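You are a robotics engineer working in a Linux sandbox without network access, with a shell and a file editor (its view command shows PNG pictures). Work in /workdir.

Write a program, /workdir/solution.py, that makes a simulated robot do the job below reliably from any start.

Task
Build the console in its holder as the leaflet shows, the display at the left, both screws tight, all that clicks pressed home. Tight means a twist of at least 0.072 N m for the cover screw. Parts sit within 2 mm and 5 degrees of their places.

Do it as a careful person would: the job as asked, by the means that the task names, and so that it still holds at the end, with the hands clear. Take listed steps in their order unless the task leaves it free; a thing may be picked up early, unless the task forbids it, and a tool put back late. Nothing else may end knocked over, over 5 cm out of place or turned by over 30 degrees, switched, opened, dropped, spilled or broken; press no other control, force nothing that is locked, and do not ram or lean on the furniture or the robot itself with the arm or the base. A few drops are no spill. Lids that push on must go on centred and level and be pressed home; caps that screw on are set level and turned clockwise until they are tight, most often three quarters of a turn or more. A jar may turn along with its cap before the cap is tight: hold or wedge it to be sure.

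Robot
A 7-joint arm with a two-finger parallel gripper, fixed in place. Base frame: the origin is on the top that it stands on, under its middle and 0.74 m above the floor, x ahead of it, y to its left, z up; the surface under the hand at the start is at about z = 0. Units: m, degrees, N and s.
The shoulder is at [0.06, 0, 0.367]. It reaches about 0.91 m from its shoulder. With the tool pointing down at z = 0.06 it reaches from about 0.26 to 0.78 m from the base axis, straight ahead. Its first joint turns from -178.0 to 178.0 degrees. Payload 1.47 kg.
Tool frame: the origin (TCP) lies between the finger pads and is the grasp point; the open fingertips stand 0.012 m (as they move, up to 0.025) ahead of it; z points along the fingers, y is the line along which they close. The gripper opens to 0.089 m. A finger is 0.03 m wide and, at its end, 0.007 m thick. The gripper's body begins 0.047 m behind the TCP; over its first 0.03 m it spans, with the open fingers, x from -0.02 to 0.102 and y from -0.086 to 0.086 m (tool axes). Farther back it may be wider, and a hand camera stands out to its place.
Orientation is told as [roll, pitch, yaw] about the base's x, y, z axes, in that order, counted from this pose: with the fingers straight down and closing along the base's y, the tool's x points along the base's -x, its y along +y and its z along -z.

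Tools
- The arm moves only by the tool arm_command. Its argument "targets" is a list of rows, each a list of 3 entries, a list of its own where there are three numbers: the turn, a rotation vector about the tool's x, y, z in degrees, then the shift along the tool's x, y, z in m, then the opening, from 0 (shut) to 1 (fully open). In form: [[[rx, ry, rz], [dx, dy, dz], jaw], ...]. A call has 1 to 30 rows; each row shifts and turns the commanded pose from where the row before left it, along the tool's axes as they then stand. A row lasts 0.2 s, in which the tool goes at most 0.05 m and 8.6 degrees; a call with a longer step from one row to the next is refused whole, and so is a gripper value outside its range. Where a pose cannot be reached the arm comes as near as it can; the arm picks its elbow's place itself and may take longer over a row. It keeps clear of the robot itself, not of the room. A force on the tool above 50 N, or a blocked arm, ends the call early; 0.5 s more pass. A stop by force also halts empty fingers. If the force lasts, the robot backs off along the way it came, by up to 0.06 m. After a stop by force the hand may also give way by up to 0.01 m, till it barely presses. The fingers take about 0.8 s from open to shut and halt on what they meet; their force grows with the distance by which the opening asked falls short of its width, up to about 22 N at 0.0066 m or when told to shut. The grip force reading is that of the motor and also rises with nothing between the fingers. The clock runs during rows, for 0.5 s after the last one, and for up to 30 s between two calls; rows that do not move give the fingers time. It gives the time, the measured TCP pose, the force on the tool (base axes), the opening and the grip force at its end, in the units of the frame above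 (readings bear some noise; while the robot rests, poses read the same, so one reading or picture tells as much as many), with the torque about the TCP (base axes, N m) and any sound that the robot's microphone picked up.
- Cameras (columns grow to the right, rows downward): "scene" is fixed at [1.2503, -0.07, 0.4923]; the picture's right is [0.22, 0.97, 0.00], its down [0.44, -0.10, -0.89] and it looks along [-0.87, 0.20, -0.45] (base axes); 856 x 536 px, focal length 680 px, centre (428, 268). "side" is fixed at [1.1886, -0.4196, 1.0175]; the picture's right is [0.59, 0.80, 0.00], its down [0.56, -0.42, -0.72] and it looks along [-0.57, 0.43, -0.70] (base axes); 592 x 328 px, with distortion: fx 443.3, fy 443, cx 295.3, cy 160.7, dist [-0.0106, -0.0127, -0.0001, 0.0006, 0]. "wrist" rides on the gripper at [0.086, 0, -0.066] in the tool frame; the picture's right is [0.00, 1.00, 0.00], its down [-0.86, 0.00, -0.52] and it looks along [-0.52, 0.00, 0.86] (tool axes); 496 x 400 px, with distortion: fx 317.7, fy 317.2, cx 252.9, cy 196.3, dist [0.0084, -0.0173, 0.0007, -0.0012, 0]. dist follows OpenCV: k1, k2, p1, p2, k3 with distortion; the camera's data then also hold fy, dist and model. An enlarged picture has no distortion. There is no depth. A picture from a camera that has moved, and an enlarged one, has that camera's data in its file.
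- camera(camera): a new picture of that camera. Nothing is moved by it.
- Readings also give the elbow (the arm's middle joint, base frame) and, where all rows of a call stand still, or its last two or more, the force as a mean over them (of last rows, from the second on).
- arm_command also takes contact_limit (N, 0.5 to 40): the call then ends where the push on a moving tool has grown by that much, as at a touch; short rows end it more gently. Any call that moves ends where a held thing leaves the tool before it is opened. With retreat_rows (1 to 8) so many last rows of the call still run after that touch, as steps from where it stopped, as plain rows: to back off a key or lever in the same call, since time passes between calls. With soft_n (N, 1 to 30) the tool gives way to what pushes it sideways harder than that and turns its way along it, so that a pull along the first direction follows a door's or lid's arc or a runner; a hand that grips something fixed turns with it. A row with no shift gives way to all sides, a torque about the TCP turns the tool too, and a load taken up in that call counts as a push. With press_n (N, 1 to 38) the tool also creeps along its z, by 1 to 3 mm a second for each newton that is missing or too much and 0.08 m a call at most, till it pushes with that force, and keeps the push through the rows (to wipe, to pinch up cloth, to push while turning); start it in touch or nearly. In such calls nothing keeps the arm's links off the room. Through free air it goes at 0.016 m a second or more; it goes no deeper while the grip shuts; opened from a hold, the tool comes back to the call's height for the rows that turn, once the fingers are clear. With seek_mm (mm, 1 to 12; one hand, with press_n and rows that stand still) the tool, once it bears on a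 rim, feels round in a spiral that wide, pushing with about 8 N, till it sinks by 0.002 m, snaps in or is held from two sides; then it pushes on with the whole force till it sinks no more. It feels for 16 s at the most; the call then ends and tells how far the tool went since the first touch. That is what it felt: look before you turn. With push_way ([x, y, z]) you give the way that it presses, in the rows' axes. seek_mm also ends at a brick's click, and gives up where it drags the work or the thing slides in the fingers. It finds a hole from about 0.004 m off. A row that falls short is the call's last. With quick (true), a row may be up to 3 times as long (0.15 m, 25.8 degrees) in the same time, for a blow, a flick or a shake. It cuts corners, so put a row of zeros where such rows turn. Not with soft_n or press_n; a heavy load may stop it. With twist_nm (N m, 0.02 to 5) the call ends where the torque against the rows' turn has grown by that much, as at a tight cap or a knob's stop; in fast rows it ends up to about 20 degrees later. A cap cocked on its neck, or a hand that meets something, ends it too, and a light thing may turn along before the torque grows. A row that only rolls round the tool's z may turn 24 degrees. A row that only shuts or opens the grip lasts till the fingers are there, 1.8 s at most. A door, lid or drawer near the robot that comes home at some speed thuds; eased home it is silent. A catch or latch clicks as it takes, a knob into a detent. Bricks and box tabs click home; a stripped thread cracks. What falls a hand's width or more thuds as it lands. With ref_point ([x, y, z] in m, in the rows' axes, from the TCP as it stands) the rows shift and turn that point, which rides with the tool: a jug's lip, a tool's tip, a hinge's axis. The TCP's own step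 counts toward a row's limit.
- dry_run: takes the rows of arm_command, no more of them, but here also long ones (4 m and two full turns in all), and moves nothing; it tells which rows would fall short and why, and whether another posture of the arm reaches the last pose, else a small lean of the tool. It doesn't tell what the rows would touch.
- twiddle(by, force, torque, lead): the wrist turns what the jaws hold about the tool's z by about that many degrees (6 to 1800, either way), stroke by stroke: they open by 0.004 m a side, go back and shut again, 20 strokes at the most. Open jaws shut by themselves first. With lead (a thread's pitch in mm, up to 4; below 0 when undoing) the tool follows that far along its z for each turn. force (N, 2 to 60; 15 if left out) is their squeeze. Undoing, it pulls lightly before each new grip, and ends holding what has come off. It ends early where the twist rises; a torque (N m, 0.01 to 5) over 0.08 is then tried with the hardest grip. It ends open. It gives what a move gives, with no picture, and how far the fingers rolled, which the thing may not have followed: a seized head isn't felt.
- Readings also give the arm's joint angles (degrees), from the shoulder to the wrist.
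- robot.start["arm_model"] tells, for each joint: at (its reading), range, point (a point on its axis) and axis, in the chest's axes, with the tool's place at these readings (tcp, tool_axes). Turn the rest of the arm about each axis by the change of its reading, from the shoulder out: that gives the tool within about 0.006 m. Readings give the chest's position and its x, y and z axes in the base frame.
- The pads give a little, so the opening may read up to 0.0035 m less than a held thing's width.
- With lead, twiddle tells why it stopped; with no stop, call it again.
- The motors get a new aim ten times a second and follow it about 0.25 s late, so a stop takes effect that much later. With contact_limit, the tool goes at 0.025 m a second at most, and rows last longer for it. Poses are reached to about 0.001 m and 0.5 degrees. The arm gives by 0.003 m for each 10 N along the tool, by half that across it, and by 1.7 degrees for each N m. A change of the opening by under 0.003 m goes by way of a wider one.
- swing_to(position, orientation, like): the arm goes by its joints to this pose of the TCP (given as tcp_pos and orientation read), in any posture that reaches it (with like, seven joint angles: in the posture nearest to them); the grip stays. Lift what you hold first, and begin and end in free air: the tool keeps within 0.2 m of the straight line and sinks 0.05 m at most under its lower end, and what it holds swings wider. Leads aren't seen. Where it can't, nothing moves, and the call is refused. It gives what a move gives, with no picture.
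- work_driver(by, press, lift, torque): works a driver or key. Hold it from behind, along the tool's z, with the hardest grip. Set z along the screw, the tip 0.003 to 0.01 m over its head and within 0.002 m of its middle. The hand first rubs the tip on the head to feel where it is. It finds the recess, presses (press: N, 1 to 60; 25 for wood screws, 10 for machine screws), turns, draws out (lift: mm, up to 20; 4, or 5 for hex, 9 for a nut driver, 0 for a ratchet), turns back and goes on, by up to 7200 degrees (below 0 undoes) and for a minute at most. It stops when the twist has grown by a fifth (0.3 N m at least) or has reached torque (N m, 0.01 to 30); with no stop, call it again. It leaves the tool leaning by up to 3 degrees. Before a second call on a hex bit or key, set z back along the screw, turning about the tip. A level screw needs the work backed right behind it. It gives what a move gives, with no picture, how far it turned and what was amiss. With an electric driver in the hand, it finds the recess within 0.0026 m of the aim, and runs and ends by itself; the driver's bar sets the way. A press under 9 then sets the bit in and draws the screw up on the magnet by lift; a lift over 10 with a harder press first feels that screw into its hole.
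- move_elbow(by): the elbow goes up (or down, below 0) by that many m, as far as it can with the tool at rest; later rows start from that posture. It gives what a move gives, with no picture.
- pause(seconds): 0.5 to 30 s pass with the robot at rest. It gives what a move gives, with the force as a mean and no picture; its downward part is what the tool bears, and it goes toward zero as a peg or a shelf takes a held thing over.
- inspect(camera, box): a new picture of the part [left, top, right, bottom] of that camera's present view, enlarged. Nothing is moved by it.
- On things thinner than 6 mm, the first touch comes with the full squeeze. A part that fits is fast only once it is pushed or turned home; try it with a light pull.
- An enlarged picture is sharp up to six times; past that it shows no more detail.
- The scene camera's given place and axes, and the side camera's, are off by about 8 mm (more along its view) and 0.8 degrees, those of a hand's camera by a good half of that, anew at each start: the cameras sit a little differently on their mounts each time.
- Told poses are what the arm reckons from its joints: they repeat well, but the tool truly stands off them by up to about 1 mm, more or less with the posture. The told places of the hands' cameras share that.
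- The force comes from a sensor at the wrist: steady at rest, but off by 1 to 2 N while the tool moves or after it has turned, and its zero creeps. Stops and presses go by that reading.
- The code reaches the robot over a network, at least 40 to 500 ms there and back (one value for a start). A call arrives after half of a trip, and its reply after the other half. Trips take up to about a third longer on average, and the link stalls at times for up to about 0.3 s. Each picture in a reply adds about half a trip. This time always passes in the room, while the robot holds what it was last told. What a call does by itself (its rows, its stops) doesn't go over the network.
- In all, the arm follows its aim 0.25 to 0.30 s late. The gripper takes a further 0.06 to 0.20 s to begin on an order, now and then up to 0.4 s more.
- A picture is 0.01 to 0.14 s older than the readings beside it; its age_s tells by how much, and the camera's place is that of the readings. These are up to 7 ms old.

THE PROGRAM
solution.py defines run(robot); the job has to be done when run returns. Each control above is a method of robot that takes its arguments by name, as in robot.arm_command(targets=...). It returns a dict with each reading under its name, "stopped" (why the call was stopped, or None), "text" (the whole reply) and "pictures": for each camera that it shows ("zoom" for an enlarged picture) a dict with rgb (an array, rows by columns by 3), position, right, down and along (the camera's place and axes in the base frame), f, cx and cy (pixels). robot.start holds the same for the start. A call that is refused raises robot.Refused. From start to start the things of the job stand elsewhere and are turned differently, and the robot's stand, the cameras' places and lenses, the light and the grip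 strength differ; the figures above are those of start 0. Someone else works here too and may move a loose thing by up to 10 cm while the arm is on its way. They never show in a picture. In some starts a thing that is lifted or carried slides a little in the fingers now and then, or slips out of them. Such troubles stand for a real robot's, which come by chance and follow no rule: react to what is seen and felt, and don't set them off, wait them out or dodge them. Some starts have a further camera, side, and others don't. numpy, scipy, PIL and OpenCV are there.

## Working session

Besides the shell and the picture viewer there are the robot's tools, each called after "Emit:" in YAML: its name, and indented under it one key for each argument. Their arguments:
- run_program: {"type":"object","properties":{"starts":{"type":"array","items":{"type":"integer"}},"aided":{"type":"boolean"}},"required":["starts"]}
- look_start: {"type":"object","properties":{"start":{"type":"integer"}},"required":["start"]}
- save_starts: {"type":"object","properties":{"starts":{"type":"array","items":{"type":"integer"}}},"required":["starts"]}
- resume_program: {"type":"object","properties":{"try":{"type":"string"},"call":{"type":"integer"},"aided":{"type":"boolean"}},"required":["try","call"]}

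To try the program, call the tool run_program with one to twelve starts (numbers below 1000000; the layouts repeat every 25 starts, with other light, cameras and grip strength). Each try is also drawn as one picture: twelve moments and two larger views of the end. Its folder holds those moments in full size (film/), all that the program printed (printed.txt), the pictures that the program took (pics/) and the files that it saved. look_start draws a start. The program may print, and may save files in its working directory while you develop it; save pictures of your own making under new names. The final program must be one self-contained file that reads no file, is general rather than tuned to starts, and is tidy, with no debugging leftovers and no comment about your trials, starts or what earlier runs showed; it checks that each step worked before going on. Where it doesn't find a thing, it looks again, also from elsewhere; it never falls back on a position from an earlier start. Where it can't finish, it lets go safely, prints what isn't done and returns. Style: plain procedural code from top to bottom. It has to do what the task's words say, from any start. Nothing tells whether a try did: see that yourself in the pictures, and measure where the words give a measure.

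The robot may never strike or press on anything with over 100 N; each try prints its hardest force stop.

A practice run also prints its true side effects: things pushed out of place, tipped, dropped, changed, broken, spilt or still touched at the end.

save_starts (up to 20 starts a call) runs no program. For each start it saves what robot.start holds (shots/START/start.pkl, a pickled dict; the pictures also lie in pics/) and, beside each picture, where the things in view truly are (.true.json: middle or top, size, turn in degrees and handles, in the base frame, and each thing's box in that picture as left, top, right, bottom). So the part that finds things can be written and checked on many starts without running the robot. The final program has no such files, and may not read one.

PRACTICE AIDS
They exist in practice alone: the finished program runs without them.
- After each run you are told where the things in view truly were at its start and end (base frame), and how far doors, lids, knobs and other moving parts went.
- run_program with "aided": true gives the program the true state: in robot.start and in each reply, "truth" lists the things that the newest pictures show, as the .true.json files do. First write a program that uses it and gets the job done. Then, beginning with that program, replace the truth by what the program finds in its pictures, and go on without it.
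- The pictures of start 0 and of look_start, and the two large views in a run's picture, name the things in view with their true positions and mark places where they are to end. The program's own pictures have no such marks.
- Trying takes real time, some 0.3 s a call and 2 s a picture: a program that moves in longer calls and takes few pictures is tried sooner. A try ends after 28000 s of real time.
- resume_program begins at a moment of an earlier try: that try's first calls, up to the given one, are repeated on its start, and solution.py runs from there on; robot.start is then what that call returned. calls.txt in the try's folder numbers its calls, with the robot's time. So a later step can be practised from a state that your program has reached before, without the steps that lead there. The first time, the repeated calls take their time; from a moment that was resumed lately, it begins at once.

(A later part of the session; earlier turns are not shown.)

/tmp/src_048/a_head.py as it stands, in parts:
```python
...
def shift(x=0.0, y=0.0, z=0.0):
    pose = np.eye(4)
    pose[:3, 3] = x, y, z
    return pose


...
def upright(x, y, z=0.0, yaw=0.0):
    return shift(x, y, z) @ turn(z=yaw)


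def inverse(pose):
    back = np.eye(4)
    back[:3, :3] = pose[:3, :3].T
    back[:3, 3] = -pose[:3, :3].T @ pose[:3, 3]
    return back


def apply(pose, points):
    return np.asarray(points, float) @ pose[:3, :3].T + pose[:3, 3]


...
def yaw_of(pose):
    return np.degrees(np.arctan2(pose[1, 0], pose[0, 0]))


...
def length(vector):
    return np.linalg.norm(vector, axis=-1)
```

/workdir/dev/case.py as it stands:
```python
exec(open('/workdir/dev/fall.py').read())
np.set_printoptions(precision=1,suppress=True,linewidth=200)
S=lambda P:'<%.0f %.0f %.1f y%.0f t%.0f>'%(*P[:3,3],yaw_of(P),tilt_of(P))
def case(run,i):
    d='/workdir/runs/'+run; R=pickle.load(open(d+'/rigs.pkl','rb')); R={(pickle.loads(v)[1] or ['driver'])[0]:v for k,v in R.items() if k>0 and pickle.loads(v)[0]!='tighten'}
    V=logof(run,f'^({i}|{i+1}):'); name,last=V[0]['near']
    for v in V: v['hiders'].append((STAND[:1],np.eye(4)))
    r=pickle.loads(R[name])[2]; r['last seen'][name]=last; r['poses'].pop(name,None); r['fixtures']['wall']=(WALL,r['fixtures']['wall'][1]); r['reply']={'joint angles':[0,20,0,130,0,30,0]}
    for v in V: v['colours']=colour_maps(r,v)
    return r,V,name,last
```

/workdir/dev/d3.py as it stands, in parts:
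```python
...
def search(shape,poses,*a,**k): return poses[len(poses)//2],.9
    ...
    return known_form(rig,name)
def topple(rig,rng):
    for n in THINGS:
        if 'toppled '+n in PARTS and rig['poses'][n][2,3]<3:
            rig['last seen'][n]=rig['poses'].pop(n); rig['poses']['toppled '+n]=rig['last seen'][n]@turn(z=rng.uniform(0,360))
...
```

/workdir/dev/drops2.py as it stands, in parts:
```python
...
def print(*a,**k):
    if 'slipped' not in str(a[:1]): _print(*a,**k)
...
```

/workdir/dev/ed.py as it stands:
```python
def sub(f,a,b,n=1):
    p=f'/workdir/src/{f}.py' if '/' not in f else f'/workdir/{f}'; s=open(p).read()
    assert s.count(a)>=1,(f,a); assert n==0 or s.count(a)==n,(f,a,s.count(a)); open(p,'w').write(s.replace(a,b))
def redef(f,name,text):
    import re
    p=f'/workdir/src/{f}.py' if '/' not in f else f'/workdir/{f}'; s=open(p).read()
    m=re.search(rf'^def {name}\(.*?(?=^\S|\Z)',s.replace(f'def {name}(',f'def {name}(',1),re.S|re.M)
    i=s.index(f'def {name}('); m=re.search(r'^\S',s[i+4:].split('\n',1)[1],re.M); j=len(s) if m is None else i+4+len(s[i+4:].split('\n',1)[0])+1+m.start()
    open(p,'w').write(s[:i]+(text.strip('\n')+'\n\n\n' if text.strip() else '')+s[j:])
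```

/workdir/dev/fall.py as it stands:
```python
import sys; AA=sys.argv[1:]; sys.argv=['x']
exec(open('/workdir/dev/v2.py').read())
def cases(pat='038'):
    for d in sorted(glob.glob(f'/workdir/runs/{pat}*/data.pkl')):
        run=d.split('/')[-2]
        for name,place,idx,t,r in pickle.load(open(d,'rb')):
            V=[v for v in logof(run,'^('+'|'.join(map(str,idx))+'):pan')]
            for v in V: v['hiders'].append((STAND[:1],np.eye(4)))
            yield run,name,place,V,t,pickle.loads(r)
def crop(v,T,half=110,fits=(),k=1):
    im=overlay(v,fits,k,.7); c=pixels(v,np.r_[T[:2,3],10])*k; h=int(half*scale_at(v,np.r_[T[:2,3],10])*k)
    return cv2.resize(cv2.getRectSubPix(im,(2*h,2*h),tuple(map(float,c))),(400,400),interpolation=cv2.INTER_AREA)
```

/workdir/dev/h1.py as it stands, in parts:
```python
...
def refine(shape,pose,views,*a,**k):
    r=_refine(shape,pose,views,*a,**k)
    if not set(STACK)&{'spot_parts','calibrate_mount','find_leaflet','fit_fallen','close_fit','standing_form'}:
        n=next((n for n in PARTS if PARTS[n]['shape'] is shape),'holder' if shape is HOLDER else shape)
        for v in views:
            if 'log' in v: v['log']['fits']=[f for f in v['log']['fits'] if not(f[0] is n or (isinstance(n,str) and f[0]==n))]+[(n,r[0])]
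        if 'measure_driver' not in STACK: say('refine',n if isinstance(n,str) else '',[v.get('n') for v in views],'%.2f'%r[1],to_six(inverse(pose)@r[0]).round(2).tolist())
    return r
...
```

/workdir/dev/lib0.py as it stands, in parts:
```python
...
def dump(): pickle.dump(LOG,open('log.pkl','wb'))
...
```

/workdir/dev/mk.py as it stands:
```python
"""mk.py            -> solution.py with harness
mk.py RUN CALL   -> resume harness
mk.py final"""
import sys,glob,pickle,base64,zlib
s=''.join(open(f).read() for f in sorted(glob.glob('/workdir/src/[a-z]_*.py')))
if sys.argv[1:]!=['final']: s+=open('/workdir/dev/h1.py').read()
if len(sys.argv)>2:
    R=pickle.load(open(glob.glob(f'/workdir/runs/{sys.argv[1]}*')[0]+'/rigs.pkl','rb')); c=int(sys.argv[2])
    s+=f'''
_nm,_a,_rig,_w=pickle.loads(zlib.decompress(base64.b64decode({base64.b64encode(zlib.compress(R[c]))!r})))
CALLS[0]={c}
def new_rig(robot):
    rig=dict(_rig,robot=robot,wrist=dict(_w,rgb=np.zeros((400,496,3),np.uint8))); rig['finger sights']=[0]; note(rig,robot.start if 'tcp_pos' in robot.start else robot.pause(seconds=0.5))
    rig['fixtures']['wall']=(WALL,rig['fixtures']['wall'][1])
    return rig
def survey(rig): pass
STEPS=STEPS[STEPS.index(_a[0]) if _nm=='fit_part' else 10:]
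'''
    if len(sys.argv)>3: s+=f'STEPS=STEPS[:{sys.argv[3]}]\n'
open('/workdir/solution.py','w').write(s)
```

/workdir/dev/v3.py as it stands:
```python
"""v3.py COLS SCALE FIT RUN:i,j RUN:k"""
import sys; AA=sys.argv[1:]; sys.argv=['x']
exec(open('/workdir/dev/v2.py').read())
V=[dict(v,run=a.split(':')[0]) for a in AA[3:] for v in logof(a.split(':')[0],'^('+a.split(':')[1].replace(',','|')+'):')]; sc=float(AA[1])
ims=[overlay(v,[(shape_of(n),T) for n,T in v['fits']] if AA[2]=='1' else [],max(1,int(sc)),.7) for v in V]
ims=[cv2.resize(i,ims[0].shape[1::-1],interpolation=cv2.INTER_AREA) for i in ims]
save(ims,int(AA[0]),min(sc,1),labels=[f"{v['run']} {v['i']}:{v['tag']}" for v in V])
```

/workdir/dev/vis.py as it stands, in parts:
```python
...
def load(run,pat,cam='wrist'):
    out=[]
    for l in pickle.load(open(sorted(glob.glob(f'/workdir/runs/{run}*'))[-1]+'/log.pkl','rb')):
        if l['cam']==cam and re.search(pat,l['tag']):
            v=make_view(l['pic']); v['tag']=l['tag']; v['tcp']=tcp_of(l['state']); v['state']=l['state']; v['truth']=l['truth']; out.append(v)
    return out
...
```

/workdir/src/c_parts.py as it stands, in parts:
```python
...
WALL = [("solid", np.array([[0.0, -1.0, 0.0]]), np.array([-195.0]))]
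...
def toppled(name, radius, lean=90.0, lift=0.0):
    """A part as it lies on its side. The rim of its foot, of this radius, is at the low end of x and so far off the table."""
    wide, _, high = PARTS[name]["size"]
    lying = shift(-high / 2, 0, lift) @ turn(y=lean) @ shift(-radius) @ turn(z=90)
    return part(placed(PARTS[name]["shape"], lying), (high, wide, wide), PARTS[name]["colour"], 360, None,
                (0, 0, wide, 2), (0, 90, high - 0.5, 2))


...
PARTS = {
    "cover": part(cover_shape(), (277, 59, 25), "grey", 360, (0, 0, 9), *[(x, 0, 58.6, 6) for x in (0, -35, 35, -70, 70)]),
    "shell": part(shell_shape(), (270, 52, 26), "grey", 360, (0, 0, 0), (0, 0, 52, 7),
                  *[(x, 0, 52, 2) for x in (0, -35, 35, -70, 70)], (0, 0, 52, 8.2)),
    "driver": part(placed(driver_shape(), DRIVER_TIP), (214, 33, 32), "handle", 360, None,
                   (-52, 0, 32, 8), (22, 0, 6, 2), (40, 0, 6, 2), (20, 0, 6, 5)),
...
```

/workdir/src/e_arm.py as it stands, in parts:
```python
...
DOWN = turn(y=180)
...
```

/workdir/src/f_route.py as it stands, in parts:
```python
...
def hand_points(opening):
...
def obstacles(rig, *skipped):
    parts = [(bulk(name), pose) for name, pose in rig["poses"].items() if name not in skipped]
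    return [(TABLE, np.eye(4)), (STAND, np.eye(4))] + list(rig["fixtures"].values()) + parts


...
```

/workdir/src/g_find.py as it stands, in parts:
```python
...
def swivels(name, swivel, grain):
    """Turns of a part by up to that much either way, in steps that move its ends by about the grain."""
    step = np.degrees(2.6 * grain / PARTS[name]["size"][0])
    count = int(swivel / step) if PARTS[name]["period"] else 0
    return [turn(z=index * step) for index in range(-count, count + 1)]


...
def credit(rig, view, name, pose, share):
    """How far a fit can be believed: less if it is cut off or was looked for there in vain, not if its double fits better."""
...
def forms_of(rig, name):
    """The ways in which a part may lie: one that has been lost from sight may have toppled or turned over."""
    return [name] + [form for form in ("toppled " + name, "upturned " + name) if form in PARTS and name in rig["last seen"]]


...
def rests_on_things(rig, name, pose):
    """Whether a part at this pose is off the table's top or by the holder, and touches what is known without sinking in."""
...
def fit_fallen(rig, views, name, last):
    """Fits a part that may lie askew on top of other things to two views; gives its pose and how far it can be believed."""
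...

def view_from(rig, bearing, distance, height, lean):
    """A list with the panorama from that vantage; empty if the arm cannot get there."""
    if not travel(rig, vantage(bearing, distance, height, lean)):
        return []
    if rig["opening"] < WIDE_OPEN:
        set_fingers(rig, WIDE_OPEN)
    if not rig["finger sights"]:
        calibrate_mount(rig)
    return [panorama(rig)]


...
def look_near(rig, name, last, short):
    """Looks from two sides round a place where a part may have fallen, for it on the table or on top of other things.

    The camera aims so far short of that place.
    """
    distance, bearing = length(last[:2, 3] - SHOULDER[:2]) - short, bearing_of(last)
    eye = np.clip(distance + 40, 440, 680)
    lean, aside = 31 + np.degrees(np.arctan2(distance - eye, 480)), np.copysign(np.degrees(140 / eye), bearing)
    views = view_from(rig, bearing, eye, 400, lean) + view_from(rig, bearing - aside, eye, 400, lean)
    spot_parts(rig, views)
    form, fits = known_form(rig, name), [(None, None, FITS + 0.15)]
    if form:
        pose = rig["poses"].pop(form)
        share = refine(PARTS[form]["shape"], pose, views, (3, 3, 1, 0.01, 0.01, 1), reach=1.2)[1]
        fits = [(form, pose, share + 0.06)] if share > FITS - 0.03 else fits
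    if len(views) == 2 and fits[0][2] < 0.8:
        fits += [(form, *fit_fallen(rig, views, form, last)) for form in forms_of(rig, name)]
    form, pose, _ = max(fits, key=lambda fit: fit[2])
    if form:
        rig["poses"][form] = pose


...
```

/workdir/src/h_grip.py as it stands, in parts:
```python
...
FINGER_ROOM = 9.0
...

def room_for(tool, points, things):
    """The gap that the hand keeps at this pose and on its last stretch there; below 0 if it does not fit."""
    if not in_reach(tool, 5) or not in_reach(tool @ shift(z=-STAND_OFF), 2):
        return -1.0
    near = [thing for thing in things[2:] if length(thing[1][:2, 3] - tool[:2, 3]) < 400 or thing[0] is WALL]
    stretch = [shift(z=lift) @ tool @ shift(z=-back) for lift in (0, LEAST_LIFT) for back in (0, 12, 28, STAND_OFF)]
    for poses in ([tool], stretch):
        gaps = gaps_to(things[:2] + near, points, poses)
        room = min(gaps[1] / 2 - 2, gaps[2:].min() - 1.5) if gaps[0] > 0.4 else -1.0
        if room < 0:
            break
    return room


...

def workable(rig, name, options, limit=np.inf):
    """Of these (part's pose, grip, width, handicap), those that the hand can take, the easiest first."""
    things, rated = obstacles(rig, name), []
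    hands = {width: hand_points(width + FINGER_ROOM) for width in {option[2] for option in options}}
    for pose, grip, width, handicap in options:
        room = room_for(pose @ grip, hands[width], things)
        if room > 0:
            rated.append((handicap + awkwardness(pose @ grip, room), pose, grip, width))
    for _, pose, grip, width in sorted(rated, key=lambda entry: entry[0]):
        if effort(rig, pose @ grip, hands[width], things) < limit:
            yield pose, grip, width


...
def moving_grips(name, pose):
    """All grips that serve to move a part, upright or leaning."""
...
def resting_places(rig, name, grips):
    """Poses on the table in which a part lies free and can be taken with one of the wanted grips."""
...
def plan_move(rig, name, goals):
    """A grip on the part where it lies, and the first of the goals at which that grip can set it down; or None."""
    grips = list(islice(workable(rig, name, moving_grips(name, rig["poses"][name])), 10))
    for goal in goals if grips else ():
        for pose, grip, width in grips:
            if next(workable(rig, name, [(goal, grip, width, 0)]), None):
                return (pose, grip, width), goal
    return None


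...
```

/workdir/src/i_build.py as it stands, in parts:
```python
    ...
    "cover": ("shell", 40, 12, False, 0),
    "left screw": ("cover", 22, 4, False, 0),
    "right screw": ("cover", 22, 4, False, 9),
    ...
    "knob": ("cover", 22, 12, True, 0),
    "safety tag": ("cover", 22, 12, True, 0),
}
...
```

```bash
cd /workdir && cat > /tmp/e.py <<'EOF'
exec(open('/workdir/dev/ed.py').read())
sub('g_find','''def view_from(rig''','''def fit_on_cover(rig, views, name, last):
    """Fits a part that may lie flat on the cover near where it was last seen; gives its pose and how far it can be believed."""
    shape, cover, fits = PARTS[name]["shape"], rig["poses"]["cover"], [(last, 0.0)]
    spots = apply(cover, [(x, y, 20) for x in range(-128, 129, 16) for y in range(-24, 25, 16)])
    for spot in spots[length(spots[:, :2] - last[:2, 3]) < 60]:
        guesses = [upright(*spot, yaw_of(last)) @ spin for spin in swivels(name, 20, 0.7)]
        pose = search(shape, guesses, views, (9, 9, 0), cover, grain=0.7)[0]
        pose, share = refine(shape, pose, views, (3, 3, 3, 1, 1, 2 if PARTS[name]["period"] else 0.01), reach=1.5)
        pose = upright(*pose[:2, 3], spot[2], yaw_of(pose))
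        fits.append((pose, credit(rig, views[0], name, pose, share * rests_on_things(rig, name, pose))))
    return max(fits, key=lambda fit: fit[1])


def view_from(rig''')
sub('g_find','''for form in forms_of(rig, name)]
    form, pose, _ =''','''for form in forms_of(rig, name)]
        if "cover" in rig["built"] and name != "driver":
            fits.append((name, *fit_on_cover(rig, views, name, last)))
    form, pose, _ =''')
EOF
python /tmp/e.py; cat > dev/d9.py <<'EOF'
exec(open('/workdir/dev/case.py').read())
import time
for s,i,x,y,yaw in ((2,266,333,273,-2),(2,271,333,273,-2),(6,88,443,-96,-57),(14,113,579,-37,-169)):
  try:
    r,V,n,last=case(f'055_start{s}',i); sh=PARTS[n]['shape']; print(s,n,S(last),(x,y,yaw),S(r['poses']['cover']))
    t=time.time(); P,c=fit_on_cover(r,V,n,last); print('  ',S(P),round(c,2),round(time.time()-t,1))
    for dx in (-100,100):
        P,c=fit_on_cover(r,V,n,last@shift(dx)); print('    off',S(P),round(c,2))
    for o in ('knob','safety tag','left screw'):
        P,c=fit_on_cover(r,V,o,r['poses']['cover']@shift(80)); print('    ',o,S(inverse(r['poses']['cover'])@P),round(c,2))
  except Exception as e: print(s,i,'err',repr(e))
EOF
export OMP_NUM_THREADS=1 OPENBLAS_NUM_THREADS=1; python dev/d9.py; cat /tmp/mock.txt
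```

```text
2 window <349 252 32.8 y0 t0> (333, 273, -2) <420 249 15.5 y-0 t0>
   <342 256 35.5 y10 t0> 0.88 1.7
    off <316 252 35.5 y10 t0> 0.47
    off <398 263 35.5 y0 t0> 0.59
     knob <101 -0 20.0 y0 t0> 0.49
     safety tag <101 -0 20.0 y15 t0> 0.51
     left screw <95 -17 20.0 y0 t0> 0.53
2 window <334 273 71.6 y-2 t0> (333, 273, -2) <420 249 15.5 y-0 t0>
   <333 273 35.5 y-2 t0> 0.83 1.4
    off <300 275 35.5 y-3 t0> 0.43
    off <396 264 35.5 y0 t0> 0.55
     knob <99 2 20.0 y-0 t0> 0.53
     safety tag <102 0 20.0 y16 t0> 0.6
     left screw <94 -16 20.0 y0 t0> 0.51
6 window <443 -96 72.0 y-55 t0> (443, -96, -57) <472 -120 15.5 y-45 t0>
   <443 -97 35.4 y-57 t0> 0.83 1.7
    off <417 -32 35.4 y-45 t0> 0.61
    off <540 -156 35.5 y-45 t0> 0.6
     knob <103 28 20.0 y-0 t0> 0.51
     safety tag <102 -1 20.0 y16 t0> 0.57
     left screw <96 -5 20.0 y-0 t0> 0.54
14 window <579 -36 72.3 y-171 t0> (579, -37, -169) <481 -49 15.7 y-180 t0>
   <580 -37 35.7 y-170 t0> 0.79 1.3
    off <678 -20 72.4 y-171 t0> 0.0
    off <455 -52 35.7 y-180 t0> 0.56
     knob <94 1 20.0 y0 t0> 0.54
     safety tag <101 1 20.0 y-0 t0> 0.62
     left screw <35 -16 20.0 y0 t0> 0.55
0 729 0 [44, 44, 44] ['The console is built.']
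1 761 0 [56, 56, 56] ['The console is built.']
2 698 0 [34, 34, 34] ['The console is built.']
3 708 0 [34, 34, 34] ['The console is built.']
4 735 0 [61, 61, 61] ['The console is built.']
```

```bash
cd /workdir && cat dev/fall.py | head -40; for s in 3 6 11; do echo == $s; tail -n 25 runs/055_start$s/printed.txt | cut -c1-200; done
```

```text
import sys; AA=sys.argv[1:]; sys.argv=['x']
exec(open('/workdir/dev/v2.py').read())
def cases(pat='038'):
    for d in sorted(glob.glob(f'/workdir/runs/{pat}*/data.pkl')):
        run=d.split('/')[-2]
        for name,place,idx,t,r in pickle.load(open(d,'rb')):
            V=[v for v in logof(run,'^('+'|'.join(map(str,idx))+'):pan')]
            for v in V: v['hiders'].append((STAND[:1],np.eye(4)))
            yield run,name,place,V,t,pickle.loads(r)
def crop(v,T,half=110,fits=(),k=1):
    im=overlay(v,fits,k,.7); c=pixels(v,np.r_[T[:2,3],10])*k; h=int(half*scale_at(v,np.r_[T[:2,3],10])*k)
    return cv2.resize(cv2.getRectSubPix(im,(2*h,2*h),tuple(map(float,c))),(400,400),interpolation=cv2.INTER_AREA)
== 3
shell seat ok 54; display off ok 76; key boa seat ok 167; yellow butto off FAIL 189 the hand has no room to move the toppled yellow button; cover off FAIL 229 the cover would not go into its seat; cal
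== 6
shell off ok 54; display seat ok 120; key boa off ok 192; red button off FAIL 257 the hand has no room to move the toppled red button; cover seat ok 303; driver off off ok 324; window off off off FAIL
== 11
shell off ok 55; display off ok 122; key boa off ok 188; red but off ok 354; cover off FAIL 470 the hand has no room to move the cover; calls 543 time 899 cpu 248 odd 0
```

```bash
cd /workdir && cat src/f_route.py
```

```text
# ---------------------------------------------------------------- getting about

TABLE = [("solid", np.array([[0.0, 0.0, 1.0]]), np.zeros(1))]
CRUISING_HEIGHT = 70.0
STAND_OFF = 45.0
LEAST_LIFT = 9.0
JOINT_STEP = np.array([2, 2, 3, 3, 5, 5, 8])


def box_points(low, high, gap):
    """Points all over the faces of a box."""
    axes = [np.linspace(a, b, int(abs(b - a) / gap) + 2) for a, b in zip(low, high)]
    points = np.stack(np.meshgrid(*axes), -1).reshape(-1, 3)
    return points[np.any((points == low) | (points == high), 1)]


HAND_BODY = np.concatenate([box_points(*box) for box in (
    ((-22, -55, -90), (36, 55, -45), 12), ((76, -15, -106), (115, 15, -64), 10), ((-57, -20, -125), (-30, 20, -82), 11),
    ((-40, -53, -180), (75, 53, -110), 27), ((-45, -45, -300), (45, 45, -210), 31))])


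def hand_points(opening):
    tip, half = tip_reach(opening), opening / 2
    finger = np.concatenate([box_points((-13, half, tip - 1), (13, half + 7, tip), 5),
                             box_points((-16, half, tip - 40), (16, half + 7, tip - 3), 8),
                             box_points((-9, half + 12, tip - 30), (9, half + 13, tip - 10), 10),
                             box_points((-16, half + 13, -50), (20, half + 46, tip - 48), 13)])
    return np.concatenate([finger, finger * [1, -1, 1], HAND_BODY])


def part_points(name):
    long, wide, high = PARTS[name]["size"]
    return box_points((-long / 2, -wide / 2, 0), (long / 2, wide / 2, high), 12)


def moving_points(rig):
    """Points on the hand and on the part that it holds, in the tool's frame."""
    hand = hand_points(rig["width"])
    return np.r_[hand, apply(rig["held"], part_points(rig["holding"]))] if rig["holding"] else hand


def bulk(name):
    long, wide, high = PARTS[name]["size"]
    if name in ("cover", "shell", "display board", "key board"):
        return [item for item in PARTS[name]["shape"] if item[0] == "solid"]
    return solid_round(0, 0, 0, high, long / 2) if long == wide else solid_box(0, 0, 0, high, long, wide)


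def obstacles(rig, *skipped):
    parts = [(bulk(name), pose) for name, pose in rig["poses"].items() if name not in skipped]
    return [(TABLE, np.eye(4)), (STAND, np.eye(4))] + list(rig["fixtures"].values()) + parts


def gaps_to(things, points, poses):
    """The least gap to each of the things, as the points are taken to each of the poses."""
    points, least = np.concatenate([apply(pose, points) for pose in poses]).astype(np.float32).T, []
    for shape, pose in things:
        solids = [(normals.astype(np.float32), limits.astype(np.float32)) for _, normals, limits in placed(shape, pose)]
        least.append(min((normals @ points - limits[:, None]).max(0).min() for normals, limits in solids))
    return np.array(least)


def in_reach(pose, slack=0.0):
    """Whether the arm can put its wrist where this pose needs it, neither folded up nor stretched out."""
    shoulder = apply(inverse(pose), SHOULDER)
    return 150 + slack < np.hypot(length(shoulder[:2]) - 76, shoulder[2] + 247) < 642 - slack


def arm_is_clear(rig, angles):
    joints = arm_at(rig, angles)[0]
    links = np.concatenate([np.linspace(joints[a], joints[b], 8) for a, b in ((2, 3), (3, 4), (4, 6))])
    return joints[4, 2] > 100 and gaps_to([(TABLE, np.eye(4)), *rig["fixtures"].values()], links, [np.eye(4)]).min() > 60


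def clear_postures(rig, goal):
    return [angles for angles in postures(rig, goal) if arm_is_clear(rig, angles)] if in_reach(goal) else []


def way_up(pose, points, things, height=CRUISING_HEIGHT):
    """Poses from this one up to the cruising height, if need be drawing away from what overhangs it."""
    climb = shift(z=max(0.0, height - apply(pose, points)[:, 2].min()))
    outward = pose[:2, 3] - SHOULDER[:2]
    outward = outward / length(outward) * (1 if length(outward) < 450 else -1)
    margins = np.minimum(5.0, gaps_to(things, points, [pose]) - 1)
    for distance in (0, 40, 80, 130, 180):
        away = shift(*distance * outward)
        for first in (40, LEAST_LIFT) if distance else (0,):
            lift = shift(z=min(first, climb[2, 3]))
            way = [pose] + [lift @ pose, lift @ away @ pose] * (first > 0) + [climb @ away @ pose]
            poses = between(pose, way[1:], 12.0)
            if all(map(in_reach, poses)) and gaps_to(things, points, way[-1:]).min() > 14:
                if np.all(gaps_to(things, points, poses) > margins):
                    return way
    return None


def follow(rig, angles, way):
    """The postures by which the arm goes along a way, from this one at its start; empty if it cannot."""
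    trail = [angles]
    for pose in between(way[0], way[1:]):
        trail.append(posture(rig, pose, trail[-1]))
        if trail[-1] is None:
            return []
    return trail


def swing_is_clear(rig, first, last, points, things):
    steps = np.linspace(first, last, int(np.abs((last - first) / JOINT_STEP).max()) + 2)
    return gaps_to(things, points, [arm_at(rig, angles)[2] for angles in steps[1:]]).min() > 12


def swings_to(rig, last, points, things):
    """Postures by way of which the arm gets to the last one clear of all things, or None."""
    stops = [np.array(rig["reply"]["joint angles"], float), last]
    if swing_is_clear(rig, *stops, points, things):
        return [last]
    for angles in stops[:2]:
        pose = arm_at(rig, angles)[2]
        arm = pose[:2, 3] - SHOULDER[:2]
        for lift, inward in ((50, 0), (60, 0.5), (120, 0), (120, 1), (220, 1), (300, 1)):
            stops.append(posture(rig, shift(*inward * arm * (430 / length(arm) - 1), lift) @ pose, angles))
    stops = np.array([angles * [ahead, 1, 1, 1, 1, 1, 1] for ahead in (1, 0) for angles in stops if angles is not None])
    costs = 10 + length((stops - stops[:, None]) / JOINT_STEP)
    while True:
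        before, route = shortest_path(costs, indices=0, return_predecessors=True)[1], [1]
        while route[0] > 0:
            route.insert(0, before[route[0]])
        if route[0] < 0:
            return None
        blocked = [(a, b) for a, b in zip(route, route[1:]) if not swing_is_clear(rig, stops[a], stops[b], points, things)]
        if not blocked:
            return list(stops[route[1:]])
        costs[tuple(np.transpose(blocked))] = np.inf


def rise(rig, height=CRUISING_HEIGHT):
    """Takes the hand up till it and what it holds are that high."""
    points, things, lifted = moving_points(rig), obstacles(rig, rig["holding"]), shift(z=LEAST_LIFT) @ rig["aim"]
    backing = [rig["aim"], lifted, lifted @ shift(z=-STAND_OFF)]
    way = way_up(rig["aim"], points, things, height) or backing + (way_up(backing[-1], points, things, height) or [])
    if length((way[-1] - way[0])[:3, 3]) > 8:
        move(rig, way[1:], step=30.0, settle=0)


def cross_to(rig, goal, stops):
    """Swings the arm through these postures, the last of which is the goal's; tells whether it got there."""
    for angles in stops:
        first = np.array(rig["reply"]["joint angles"])
        stages = np.linspace(first, angles, int(np.abs(angles - first)[:6].max() / 70) + 2)
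        for start, end in zip(stages, stages[1:]):
            pose = goal if np.allclose(end, stops[-1]) else arm_at(rig, end)[2]
            try:
                stopped = swing(rig, pose, end)
            except rig["robot"].Refused:
                stopped = move(rig, [arm_at(rig, step)[2] for step in np.linspace(start, end, 13)[1:-1]] + [pose], settle=1)
            if stopped or np.abs(end - rig["reply"]["joint angles"]).max() > 30:
                return False
    return True


def travel(rig, goal, onward=None):
    """Takes the hand and what it holds to a pose: up, across by the joints, and down. Tells whether it got there.

    The arm arrives in a posture from which it can go on to the onward pose.
    """
    points, things = moving_points(rig), obstacles(rig, rig["holding"])
    onward = goal if onward is None else onward
    finals, leeway = clear_postures(rig, onward), 60 if rig["holding"] else 400
    finals.sort(key=lambda angles: strain(angles) + length(angles - rig["reply"]["joint angles"]) / leeway)
    for height in (CRUISING_HEIGHT, 150.0, 230.0):
        way = way_up(goal, points, things, height)
        for final in finals if way else ():
            rise(rig, height)
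            if rig["holding"] and not still_held(rig):
                return False
            trail = follow(rig, final, [onward] + way)
            stops = trail and swings_to(rig, trail[-1], points, things)
            if stops and cross_to(rig, way[-1], stops):
                return not move(rig, way[-2::-1], step=30.0, settle=1) and length((rig["tool"] - goal)[:3, 3]) < 4
            if rig["holding"] and not still_held(rig):
                return False
    return False
```

```bash
cd /workdir && cat > dev/d10.py <<'EOF'
exec(open('/workdir/dev/case.py').read())
import time
for s,i in ((3,38),(6,50),(11,76)):
    r,V,n,last=case(f'055_start{s}',i)
    fits=[(f,*fit_fallen(r,V,f,last)) for f in forms_of(r,n)]
    f,P,c=max(fits,key=lambda x:x[2]); r['poses'][f]=P; r['holding']=None
    print(s,f,S(P),'in shell',S(inverse(r['poses']['shell'])@P),round(c,2))
    pickle.dump((r,f),open(f'/tmp/case{s}.pkl','wb'))
EOF
export OMP_NUM_THREADS=1 OPENBLAS_NUM_THREADS=1; python dev/d10.py; python dev/v3.py 3 0.5 0 055_start3:38 055_start6:50 055_start11:76; cat /tmp/mock.txt
```

```text
3 toppled yellow button <459 -102 16.8 y136 t10> in shell <-24 2 9.2 y-179 t10> 0.71
6 toppled red button <503 -164 18.8 y-83 t23> in shell <53 -9 11.8 y-38 t23> 0.85
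11 cover <511 -18 16.3 y177 t36> in shell <-31 -32 8.9 y-3 t36> 0.9
0 729 0 [44, 44, 44] ['The console is built.']
1 761 0 [56, 56, 56] ['The console is built.']
2 698 0 [34, 34, 34] ['The console is built.']
3 708 0 [34, 34, 34] ['The console is built.']
4 735 0 [61, 61, 61] ['The console is built.']
5 731 0 [54, 54, 54] ['The console is built.']
6 702 0 [35, 35, 35] ['The console is built.']
7 761 0 ['STOP fit_part/put_in/travel', 37, 37] ['The console is built.']
```

View /workdir/view/m1.jpg

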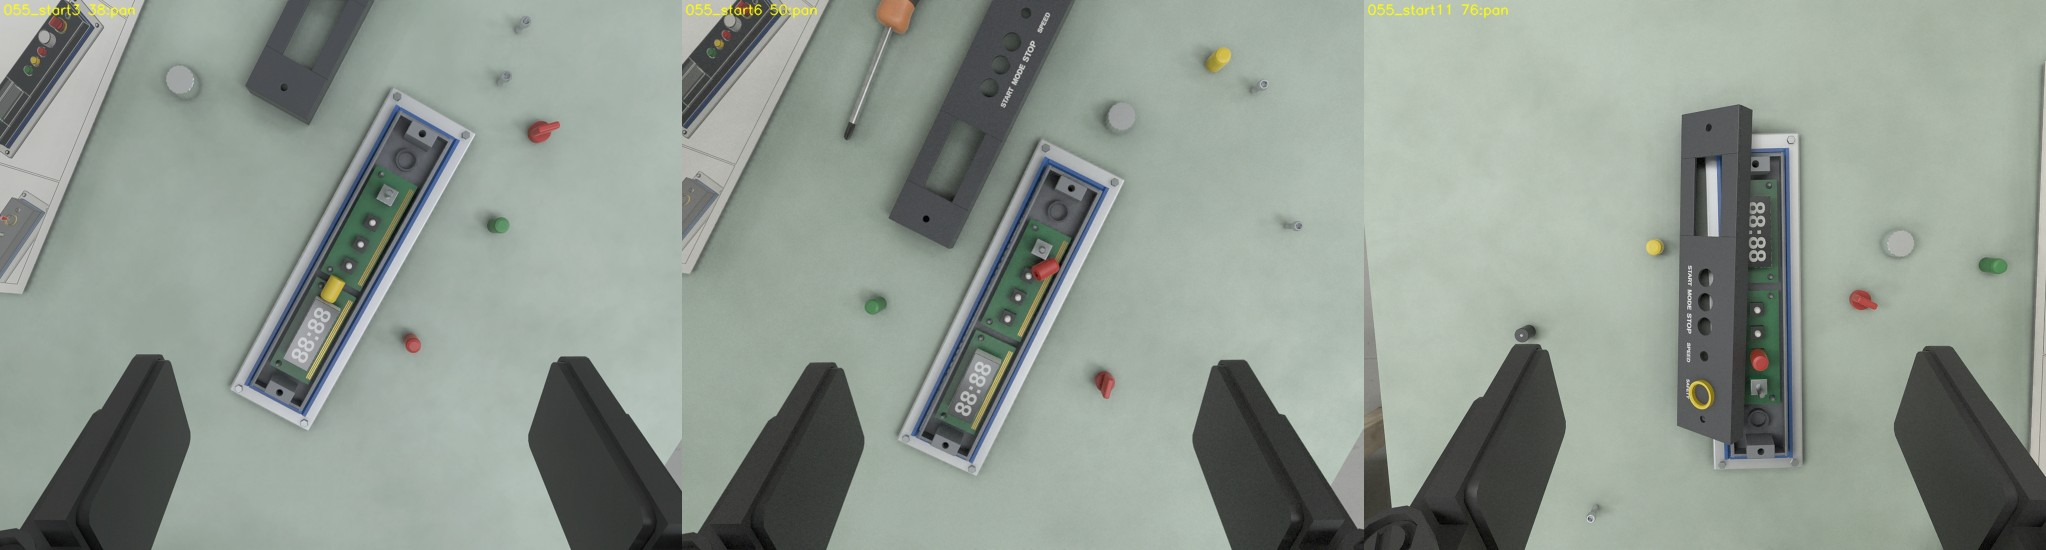

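```bash
cd /workdir && cat > dev/d11.py <<'EOF'
exec(open('/workdir/dev/case.py').read())
import time
for s in (3,6,11):
    r,f=pickle.load(open(f'/tmp/case{s}.pkl','rb')); r['fixtures']['wall']=(WALL,r['fixtures']['wall'][1])
    P=r['poses'][f]; things=obstacles(r,f); print(s,f)
    cands=[(x,0,14,h) for x in (0,-6,6,-10,10,-14,14) for h in (2,4,5.5)]+[(0,90,20.5,h) for h in (2,4,6,8)] if s!=11 else [(x,0,58.6,h) for x in (0,-70,70,-110,110) for h in (6,9,12,14)]
    for g in cands:
        PARTS[f]['grips']=[g]; hp=hand_points(g[2]+FINGER_ROOM)
        rooms=[room_for(p@gr,hp,things) for p,gr,w,_ in moving_grips(f,P)]
        ok=next(workable(r,f,moving_grips(f,P)),None) if max(rooms)>0 else None
        print('  ',g,round(max(rooms),1),sum(x>0 for x in rooms),ok is not None)
EOF
export OMP_NUM_THREADS=1 OPENBLAS_NUM_THREADS=1; python dev/d11.py
```

```text
3 toppled yellow button
   (0, 0, 14, 2) -0.7 0 False
   (0, 0, 14, 4) -0.1 0 False
   (0, 0, 14, 5.5) 0.0 2 True
   (-6, 0, 14, 2) -0.5 0 False
   (-6, 0, 14, 4) -0.1 0 False
   (-6, 0, 14, 5.5) -0.0 0 False
   (6, 0, 14, 2) -1.7 0 False
   (6, 0, 14, 4) -1.3 0 False
   (6, 0, 14, 5.5) -0.2 0 False
   (-10, 0, 14, 2) -0.2 0 False
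   (-10, 0, 14, 4) 0.0 1 True
   (-10, 0, 14, 5.5) -0.1 0 False
   (10, 0, 14, 2) -3.8 0 False
   (10, 0, 14, 4) -3.2 0 False
   (10, 0, 14, 5.5) -1.7 0 False
   (-14, 0, 14, 2) -0.2 0 False
   (-14, 0, 14, 4) 0.1 2 True
   (-14, 0, 14, 5.5) -0.1 0 False
   (14, 0, 14, 2) -4.9 0 False
   (14, 0, 14, 4) -4.8 0 False
   (14, 0, 14, 5.5) -4.2 0 False
   (0, 90, 20.5, 2) -6.8 0 False
   (0, 90, 20.5, 4) -8.0 0 False
   (0, 90, 20.5, 6) -7.6 0 False
   (0, 90, 20.5, 8) -6.9 0 False
6 toppled red button
   (0, 0, 14, 2) -1.0 0 False
   (0, 0, 14, 4) -1.0 0 False
   (0, 0, 14, 5.5) -1.0 0 False
   (-6, 0, 14, 2) -1.0 0 False
   (-6, 0, 14, 4) -1.0 0 False
   (-6, 0, 14, 5.5) -1.0 0 False
   (6, 0, 14, 2) -1.0 0 False
   (6, 0, 14, 4) -1.0 0 False
   (6, 0, 14, 5.5) -1.0 0 False
   (-10, 0, 14, 2) -1.0 0 False
   (-10, 0, 14, 4) -1.0 0 False
   (-10, 0, 14, 5.5) -1.0 0 False
   (10, 0, 14, 2) -1.0 0 False
   (10, 0, 14, 4) -1.0 0 False
   (10, 0, 14, 5.5) -1.0 0 False
   (-14, 0, 14, 2) -1.0 0 False
   (-14, 0, 14, 4) -1.0 0 False
   (-14, 0, 14, 5.5) -1.0 0 False
   (14, 0, 14, 2) -1.0 0 False
   (14, 0, 14, 4) -1.0 0 False
   (14, 0, 14, 5.5) -1.0 0 False
   (0, 90, 20.5, 2) -1.0 0 False
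   (0, 90, 20.5, 4) -1.0 0 False
   (0, 90, 20.5, 6) -1.0 0 False
   (0, 90, 20.5, 8) -0.6 0 False
11 cover
   (0, 0, 58.6, 6) -1.0 0 False
   (0, 0, 58.6, 9) 3.3 8 True
   (0, 0, 58.6, 12) 3.6 8 True
   (0, 0, 58.6, 14) 3.9 9 True
   (-70, 0, 58.6, 6) -1.0 0 False
   (-70, 0, 58.6, 9) 13.4 13 True
   (-70, 0, 58.6, 12) 14.9 14 True
   (-70, 0, 58.6, 14) 15.5 15 True
   (70, 0, 58.6, 6) -1.0 0 False
   (70, 0, 58.6, 9) 5.9 18 True
   (70, 0, 58.6, 12) 7.2 18 True
   (70, 0, 58.6, 14) 8.1 20 True
   (-110, 0, 58.6, 6) -1.0 0 False
   (-110, 0, 58.6, 9) 10.3 4 True
   (-110, 0, 58.6, 12) 14.3 12 True
   (-110, 0, 58.6, 14) 16.0 13 True
   (110, 0, 58.6, 6) -1.0 0 False
   (110, 0, 58.6, 9) 14.2 18 True
   (110, 0, 58.6, 12) 15.8 18 True
   (110, 0, 58.6, 14) 16.5 20 True
```

```bash
cd /workdir && grep -n "room_for" src/*.py; cat > /tmp/e.py <<'EOF'
exec(open('/workdir/dev/ed.py').read())
sub('c_parts','''                (0, 0, wide, 2), (0, 90, high - 0.5, 2))''','''                (0, 0, wide, 2), (0, 90, high - 0.5, 2), *[(x, 0, wide, wide / 2 - 1.7) for x in (0, -8, 8)],
                (0, 90, high - 0.5, wide / 2 + 1))''')
sub('c_parts','''*[(x, 0, 58.6, 6) for x in (0, -35, 35, -70, 70)]),''','''
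                  *[(x, 0, 58.6, 6) for x in (0, -35, 35, -70, 70)], *[(x, 0, 58.6, 11) for x in (0, -35, 35)]),''')
sub('c_parts','(0, 0, 9), \n','(0, 0, 9),\n')
sub('h_grip','''def room_for(tool, points, things):
    """The gap that the hand keeps at this pose and on its last stretch there; below 0 if it does not fit."""''','''def room_for(tool, points, things, margin):
    """The gap beyond the margin that the hand keeps at this pose and on its last stretch there; below 0 if it does not fit."""''')
sub('h_grip','gaps[2:].min() - 1.5)','gaps[2:].min() - margin)')
sub('h_grip','def workable(rig, name, options, limit=np.inf):','def workable(rig, name, options, limit=np.inf, margin=1.5):')
sub('h_grip','room_for(pose @ grip, hands[width], things)','room_for(pose @ grip, hands[width], things, margin)')
sub('h_grip','''    grips = list(islice(workable(rig, name, moving_grips(name, rig["poses"][name])), 10))''','''    margin = 0.5 if name.startswith("toppled ") else 1.5
    grips = list(islice(workable(rig, name, moving_grips(name, rig["poses"][name]), margin=margin), 10))''')
EOF
python /tmp/e.py; cat > dev/d11.py <<'EOF'
exec(open('/workdir/dev/case.py').read())
import time
for s in (3,6,11):
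    r,f=pickle.load(open(f'/tmp/case{s}.pkl','rb')); r['fixtures']['wall']=(WALL,r['fixtures']['wall'][1])
    t=time.time(); plan=plan_move(r,f,resting_places(r,f,[o[1:] for o in moving_grips(f,None)[:1]]))
    print(s,f,plan and (S(plan[0][1]@DOWN),plan[0][2],S(plan[1])),round(time.time()-t,1))
EOF
export OMP_NUM_THREADS=1 OPENBLAS_NUM_THREADS=1; python dev/d11.py; cat /tmp/mock.txt
```

```text
src/h_grip.py:8:def room_for(tool, points, things):
src/h_grip.py:41:        room = room_for(pose @ grip, hands[width], things)
3 toppled yellow button ('<-8 0 31.1 y0 t0>', 14, '<530 0 0.0 y150 t0>') 0.8
6 toppled red button ('<-0 -5 36.1 y-90 t15>', 20.5, '<440 -276 0.0 y-99 t0>') 0.4
11 cover ('<9 0 36.2 y0 t24>', 58.6, '<507 145 0.0 y-163 t0>') 0.8
0 729 0 [44, 44, 44] ['The console is built.']
1 761 0 [56, 56, 56] ['The console is built.']
2 698 0 [34, 34, 34] ['The console is built.']
3 708 0 [34, 34, 34] ['The console is built.']
4 735 0 [61, 61, 61] ['The console is built.']
5 731 0 [54, 54, 54] ['The console is built.']
6 702 0 [35, 35, 35] ['The console is built.']
7 761 0 ['STOP fit_part/put_in/travel', 37, 37] ['The console is built.']
8 708 0 [52, 52, 52] ['The console is built.']
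9 709 0 ['STOP relocate/set_down/travel', 33, 33] ['The console is built.']
```

```bash
cd /workdir && export OMP_NUM_THREADS=1 OPENBLAS_NUM_THREADS=1; TOPPLE=1 timeout 280 python dev/d3.py 3 8 14 19 > /tmp/mock2.txt 2>&1; while pgrep -f dev/d3.py >/dev/null; do sleep 3; done; cat /tmp/mock.txt /tmp/mock2.txt
```

```text
0 729 0 [44, 44, 44] ['The console is built.']
1 761 0 [56, 56, 56] ['The console is built.']
2 698 0 [34, 34, 34] ['The console is built.']
3 708 0 [34, 34, 34] ['The console is built.']
4 735 0 [61, 61, 61] ['The console is built.']
5 731 0 [54, 54, 54] ['The console is built.']
6 702 0 [35, 35, 35] ['The console is built.']
7 761 0 ['STOP fit_part/put_in/travel', 37, 37] ['The console is built.']
8 708 0 [52, 52, 52] ['The console is built.']
9 709 0 ['STOP relocate/set_down/travel', 33, 33] ['The console is built.']
10 784 0 [58, 58, 58] ['The console is built.']
11 746 0 [59, 59, 59] ['The console is built.']
12 694 0 [35, 35, 35] ['The console is built.']
13 773 0 [53, 53, 53] ['The console is built.']
14 729 0 [58, 58, 58] ['The console is built.']
15 739 0 [56, 56, 56] ['The console is built.']
16 754 0 ['STOP fit_part/put_in/travel', 55, 55] ['The console is built.']
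17 753 0 [55, 55, 55] ['The console is built.']
18 753 0 ['STOP fit_part/put_in/travel', 57, 57] ['The console is built.']
19 733 0 ['STOP relocate/set_down/travel', 38, 38] ['The console is built.']
20 731 0 [56, 56, 56] ['The console is built.']
21 730 0 [52, 52, 52] ['The console is built.']
22 728 0 [55, 55, 55] ['The console is built.']
23 751 0 [54, 54, 54] ['The console is built.']
24 726 0 ['STOP relocate/set_down/travel', 33, 33] ['The console is built.']
3 245 0 ['Stopped because the green button could not be picked up. Not done: gre'] 
8 265 4 ['Stopped because the green button could not be picked up. Not done: gre'] 
14 258 0 ['Stopped because the green button could not be picked up. Not done: gre'] 
19 285 0 ['STOP relocate/set_down/travel', 'Stopped because the green button could not be picked up. Not done: gre'] 
```

```bash
cd /workdir && export OMP_NUM_THREADS=1 OPENBLAS_NUM_THREADS=1; sed -i 's/^def topple(rig,rng):/def standing_form(rig,form,*a): return form\ndef topple(rig,rng):/' dev/d3.py; (TOPPLE=1 timeout 200 python dev/d3.py 3 19 > /tmp/mock2.txt 2>&1 &) ; head -5 dev/d2.py | cut -c1-200; grep -n "src" dev/*.py | grep -v "^dev/ed\|^dev/mk\|lint" | head -5; for s in 7 9 16 18 19 24; do echo $s; grep -c . runs/fake_$s/trace.txt; grep -n "short\|False" runs/fake_$s/trace.txt | head -4 | cut -c1-220; done
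```

```text
"""offline planner test on all layouts"""
import sys; AA=sys.argv[1:]; sys.argv=['x']; __name__='t'
exec(open('/workdir/dev/d1.py').read())
def world(s):
    st=pickle.load(open(f'/workdir/shots/{s}/start.pkl','rb')); T=truth(s); P={}
dev/t5.py:2:src=open('/workdir/dev/t2.py').read(); exec(src[src.index('def holder'):src.index('dims=')])
dev/v2.py:4:for f in sorted(glob.glob('/workdir/src/*.py')): exec(open(f).read())
dev/vis.py:4:for f in ('a_head','b_shape','d_fit'): exec(open(f'/workdir/src/{f}.py').read())
7
591
9
540
16
591
18
574
19
557
24
557
```

```bash
cd /workdir && sed -n 1,140p src/e_arm.py
```

```text
# ---------------------------------------------------------------- the arm and its camera
# "rig" is a dict with all that the program knows: the robot, its commanded pose ("aim"), its
# measured pose ("tool"), the camera's mount, and where the things lie.

DOWN = turn(y=180)
WIDE_OPEN = 88.9
SHOULDER = np.array([60.0, 0.0, 367.0])
JOINT_STIFFNESS = 1000 * np.array([1500, 1500, 1000, 1000, 1000, 800, 800])
JOINT_ROOM = np.array([25, 8, 25, 5, 25, 10, 25])
WRIST_GIVE = 0.3


def note(rig, reply):
    """Takes in a reply: the tool's pose, the opening, and whether a catch was last heard to snap in or to pop out."""
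    tool = shift(*1000 * np.array(reply["tcp_pos"]))
    tool[:3, :3] = Rotation.from_euler("xyz", reply["orientation"], degrees=True).as_matrix()
    rig.update(reply=reply, tool=tool @ DOWN, width=1000 * reply["width"])
    sounds = " ".join(text for text in reply["text"].splitlines() if text.startswith("heard"))
    if "snap" in sounds or "pop" in sounds:
        rig["snapped"] = sounds.rfind("snap") > sounds.rfind("pop")
    return reply


def between(start, goals, step=45.0, angle=8.0):
    """The poses, a row apart, on straight lines through the goals."""
    poses = []
    for goal in goals:
        way = to_six(inverse(start) @ goal)
        count = int(max(length(way[:3]) / step, length(way[3:]) / angle)) + 1
        poses += [start @ from_six(way * (index + 1) / count) for index in range(count)]
        start = goal
    return poses


def rows_through(start, poses, opening):
    ways = [to_six(inverse(first) @ second) for first, second in zip([start] + poses, poses)]
    return [[way[3:].tolist(), (way[:3] / 1000).tolist(), float(np.clip(opening / WIDE_OPEN, 0, 1))] for way in ways]


def move(rig, goals, step=45.0, settle=2, **options):
    """Moves through the goals; gives the reason if the robot stopped on the way."""
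    poses = between(rig["aim"], goals, step) + [goals[-1]] * settle
    for first in range(0, len(poses), 30):
        batch = poses[first:first + 30]
        reply = note(rig, rig["robot"].arm_command(targets=rows_through(rig["aim"], batch, rig["opening"]), **options))
        rig["aim"] = rig["tool"] if reply["stopped"] else batch[-1]
        if reply["stopped"]:
            return reply["stopped"]
    return None


def set_fingers(rig, opening):
    rig["opening"] = opening
    move(rig, [rig["aim"]], settle=1)


def swing(rig, goal, like=None):
    """Goes to a pose by the joints, which also ties the commanded pose to it anew."""
    orientation = Rotation.from_matrix((goal @ DOWN)[:3, :3]).as_euler("xyz", degrees=True)
    like = rig["reply"]["joint angles"] if like is None else like
    reply = note(rig, rig["robot"].swing_to(position=(goal[:3, 3] / 1000).tolist(), orientation=orientation.tolist(),
                                            like=[float(angle) for angle in like]))
    rig["aim"] = rig["tool"] if reply["stopped"] else goal
    return reply["stopped"]


def arm_at(rig, angles):
    """A point on each joint's axis, the axes, and the tool's pose, at these joint angles."""
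    model, link, points, axes = rig["model"], shift(z=SHOULDER[2]), [], []
    for point, axis, angle in zip(1000 * np.array(model["point"]), np.array(model["axis"]), angles - np.array(model["at"])):
        points.append(apply(link, point))
        axes.append(link[:3, :3] @ axis)
        step = turn(*axis * angle)
        step[:3, 3] = point - step[:3, :3] @ point
        link = link @ step
    tool = shift(*1000 * np.array(model["tcp"]))
    tool[:3, :3] = np.transpose(model["tool_axes"])
    return np.array(points), np.array(axes), link @ tool


def posture(rig, goal, seed):
    """Joint angles near the seed that put the tool at the goal with the elbow up, or None."""
    angles, (low, high) = np.array(seed, float), np.transpose(rig["model"]["range"])
    for index in range(22):
        points, axes, tool = arm_at(rig, angles)
        error = np.r_[(goal - tool)[:3, 3] / 300, cv2.Rodrigues(goal[:3, :3] @ tool[:3, :3].T)[0][:, 0]]
        rates = np.c_[np.cross(axes, tool[:3, 3] - points) / 300, axes].T
        roomy = np.clip(angles, low + JOINT_ROOM, high - JOINT_ROOM)
        wish = (roomy - angles - angles * [0, 0, 0.6, 0, 0.1, 0, 0]) * (index < 16)
        change = wish + rates.T @ np.linalg.solve(rates @ rates.T + 1e-4 * np.eye(6), np.degrees(error) - rates @ wish)
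        angles += change * min(1, 30 / np.abs(change).max(initial=1e-9))
    return angles if length(error) < 0.003 and np.all((angles > low + 4) & (angles < high - 4)) else None


def postures(rig, goal):
    """The different postures that put the tool at the goal, the easiest first."""
    wrist = apply(goal, (0, 0, -247)) - SHOULDER
    bearing, limit, found = np.degrees(np.arctan2(wrist[1], wrist[0])), 2.2 + tilt_of(goal @ DOWN) / 14, []
    for forearm, bend in ((0, 30), (70, 40), (-70, 40), (0, -30), (140, -60), (-140, -60)):
        seed = np.array([bearing, length(wrist[:2]) / 10 - 10, 0, 190 - length(wrist[:2]) / 7, forearm, bend, 0])
        seed[6] = yaw_of(inverse(arm_at(rig, seed)[2]) @ goal)
        angles = posture(rig, goal, seed)
        if angles is not None and strain(angles) < limit and all(np.abs(angles - other).max() > 20 for other in found):
            found.append(angles)
        if found and strain(found[-1]) < 0.8:
            break
    return sorted(found, key=strain)


def strain(angles):
    return (angles[2] / 60) ** 2 + (angles[4] / 120) ** 2 + (min(0, angles[5]) / 40) ** 2 + (angles[6] / 150) ** 4


def give(rig):
    """How far the arm yields to each newton that pushes the tool upward: a shift and a turn, in base axes."""
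    points, axes, tool = arm_at(rig, rig["reply"]["joint angles"])
    levers = np.cross(axes, tool[:3, 3] - points)
    return levers[:, 2] / JOINT_STIFFNESS @ np.c_[levers, np.degrees(axes)] + [0, 0, WRIST_GIVE, 0, 0, 0]


def bearing_down(rig, pose, load):
    """The pose to ask for so that the yielding arm stands at this one while it pushes down with the load."""
    lead = -give(rig) * (load - np.array([2, 2, 0, 2, 2, 2]))
    return shift(*pose[:3, 3]) @ from_six(lead) @ shift(*-pose[:3, 3]) @ pose


def force(rig):
    return np.array(rig["reply"].get("mean force") or rig["reply"]["force"])


def touch(rig, goal, limit=3.0, step=3.0):
    """Goes on to the goal slowly, and stops where the tool meets something."""
    way = (goal - rig["aim"])[:3, 3] / length((goal - rig["aim"])[:3, 3])
    move(rig, [goal], step=step, settle=0, contact_limit=limit)
    rig["aim"] = shift(*way * (way @ (rig["aim"] - goal)[:3, 3])) @ goal


def push(rig, goal, wanted):
    """Goes down toward the goal till the tool meets something, and pushes on till it bears the wanted force.
```

```bash
cd /workdir && export OMP_NUM_THREADS=1 OPENBLAS_NUM_THREADS=1; sed -i "s#glob.glob('/workdir/src/\*.py')#glob.glob(__import__('os').environ.get('SRC','/workdir/src')+'/*.py')#" dev/v2.py; head -4 dev/d1.py; SRC=/workdir/old/src_052 timeout 200 python dev/d3.py 7 9 16; cat /tmp/mock2.txt
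```

```text
"""offline detection test on logged panoramas"""
import sys; A=sys.argv[1:]; sys.argv=['x']
exec(open('/workdir/dev/v2.py').read())
from lay import things
7 761 0 ['STOP fit_part/put_in/travel', 37, 37] ['The console is built.']
9 709 0 ['STOP relocate/set_down/travel', 33, 33] ['The console is built.']
16 754 0 ['STOP fit_part/put_in/travel', 55, 55] ['The console is built.']
3 885 0 [34, 34, 34] ['The console is built.']
19 924 0 ['STOP relocate/set_down/travel', 38, 38] ['The console is built.']
```

```bash
cd /workdir && python dev/mk.py final && python dev/lint.py; awk 'length>128{print FILENAME": "FNR}' solution.py; wc -l solution.py; cp solution.py old/final_056.py; rm -rf old/src_056; cp -r src old/src_056
```

```text
undefined run trouble
2156 solution.py
```

```bash
cd /workdir && cmp solution.py old/final_056.py && python -c "import ast;ast.parse(open('solution.py').read());print('ok')" && ls runs | tail -3 && ls -d runs/05* | tail -3
```

```text
ok
fake_7
fake_8
fake_9
runs/055_start4
runs/055_start6
runs/055_start9
```

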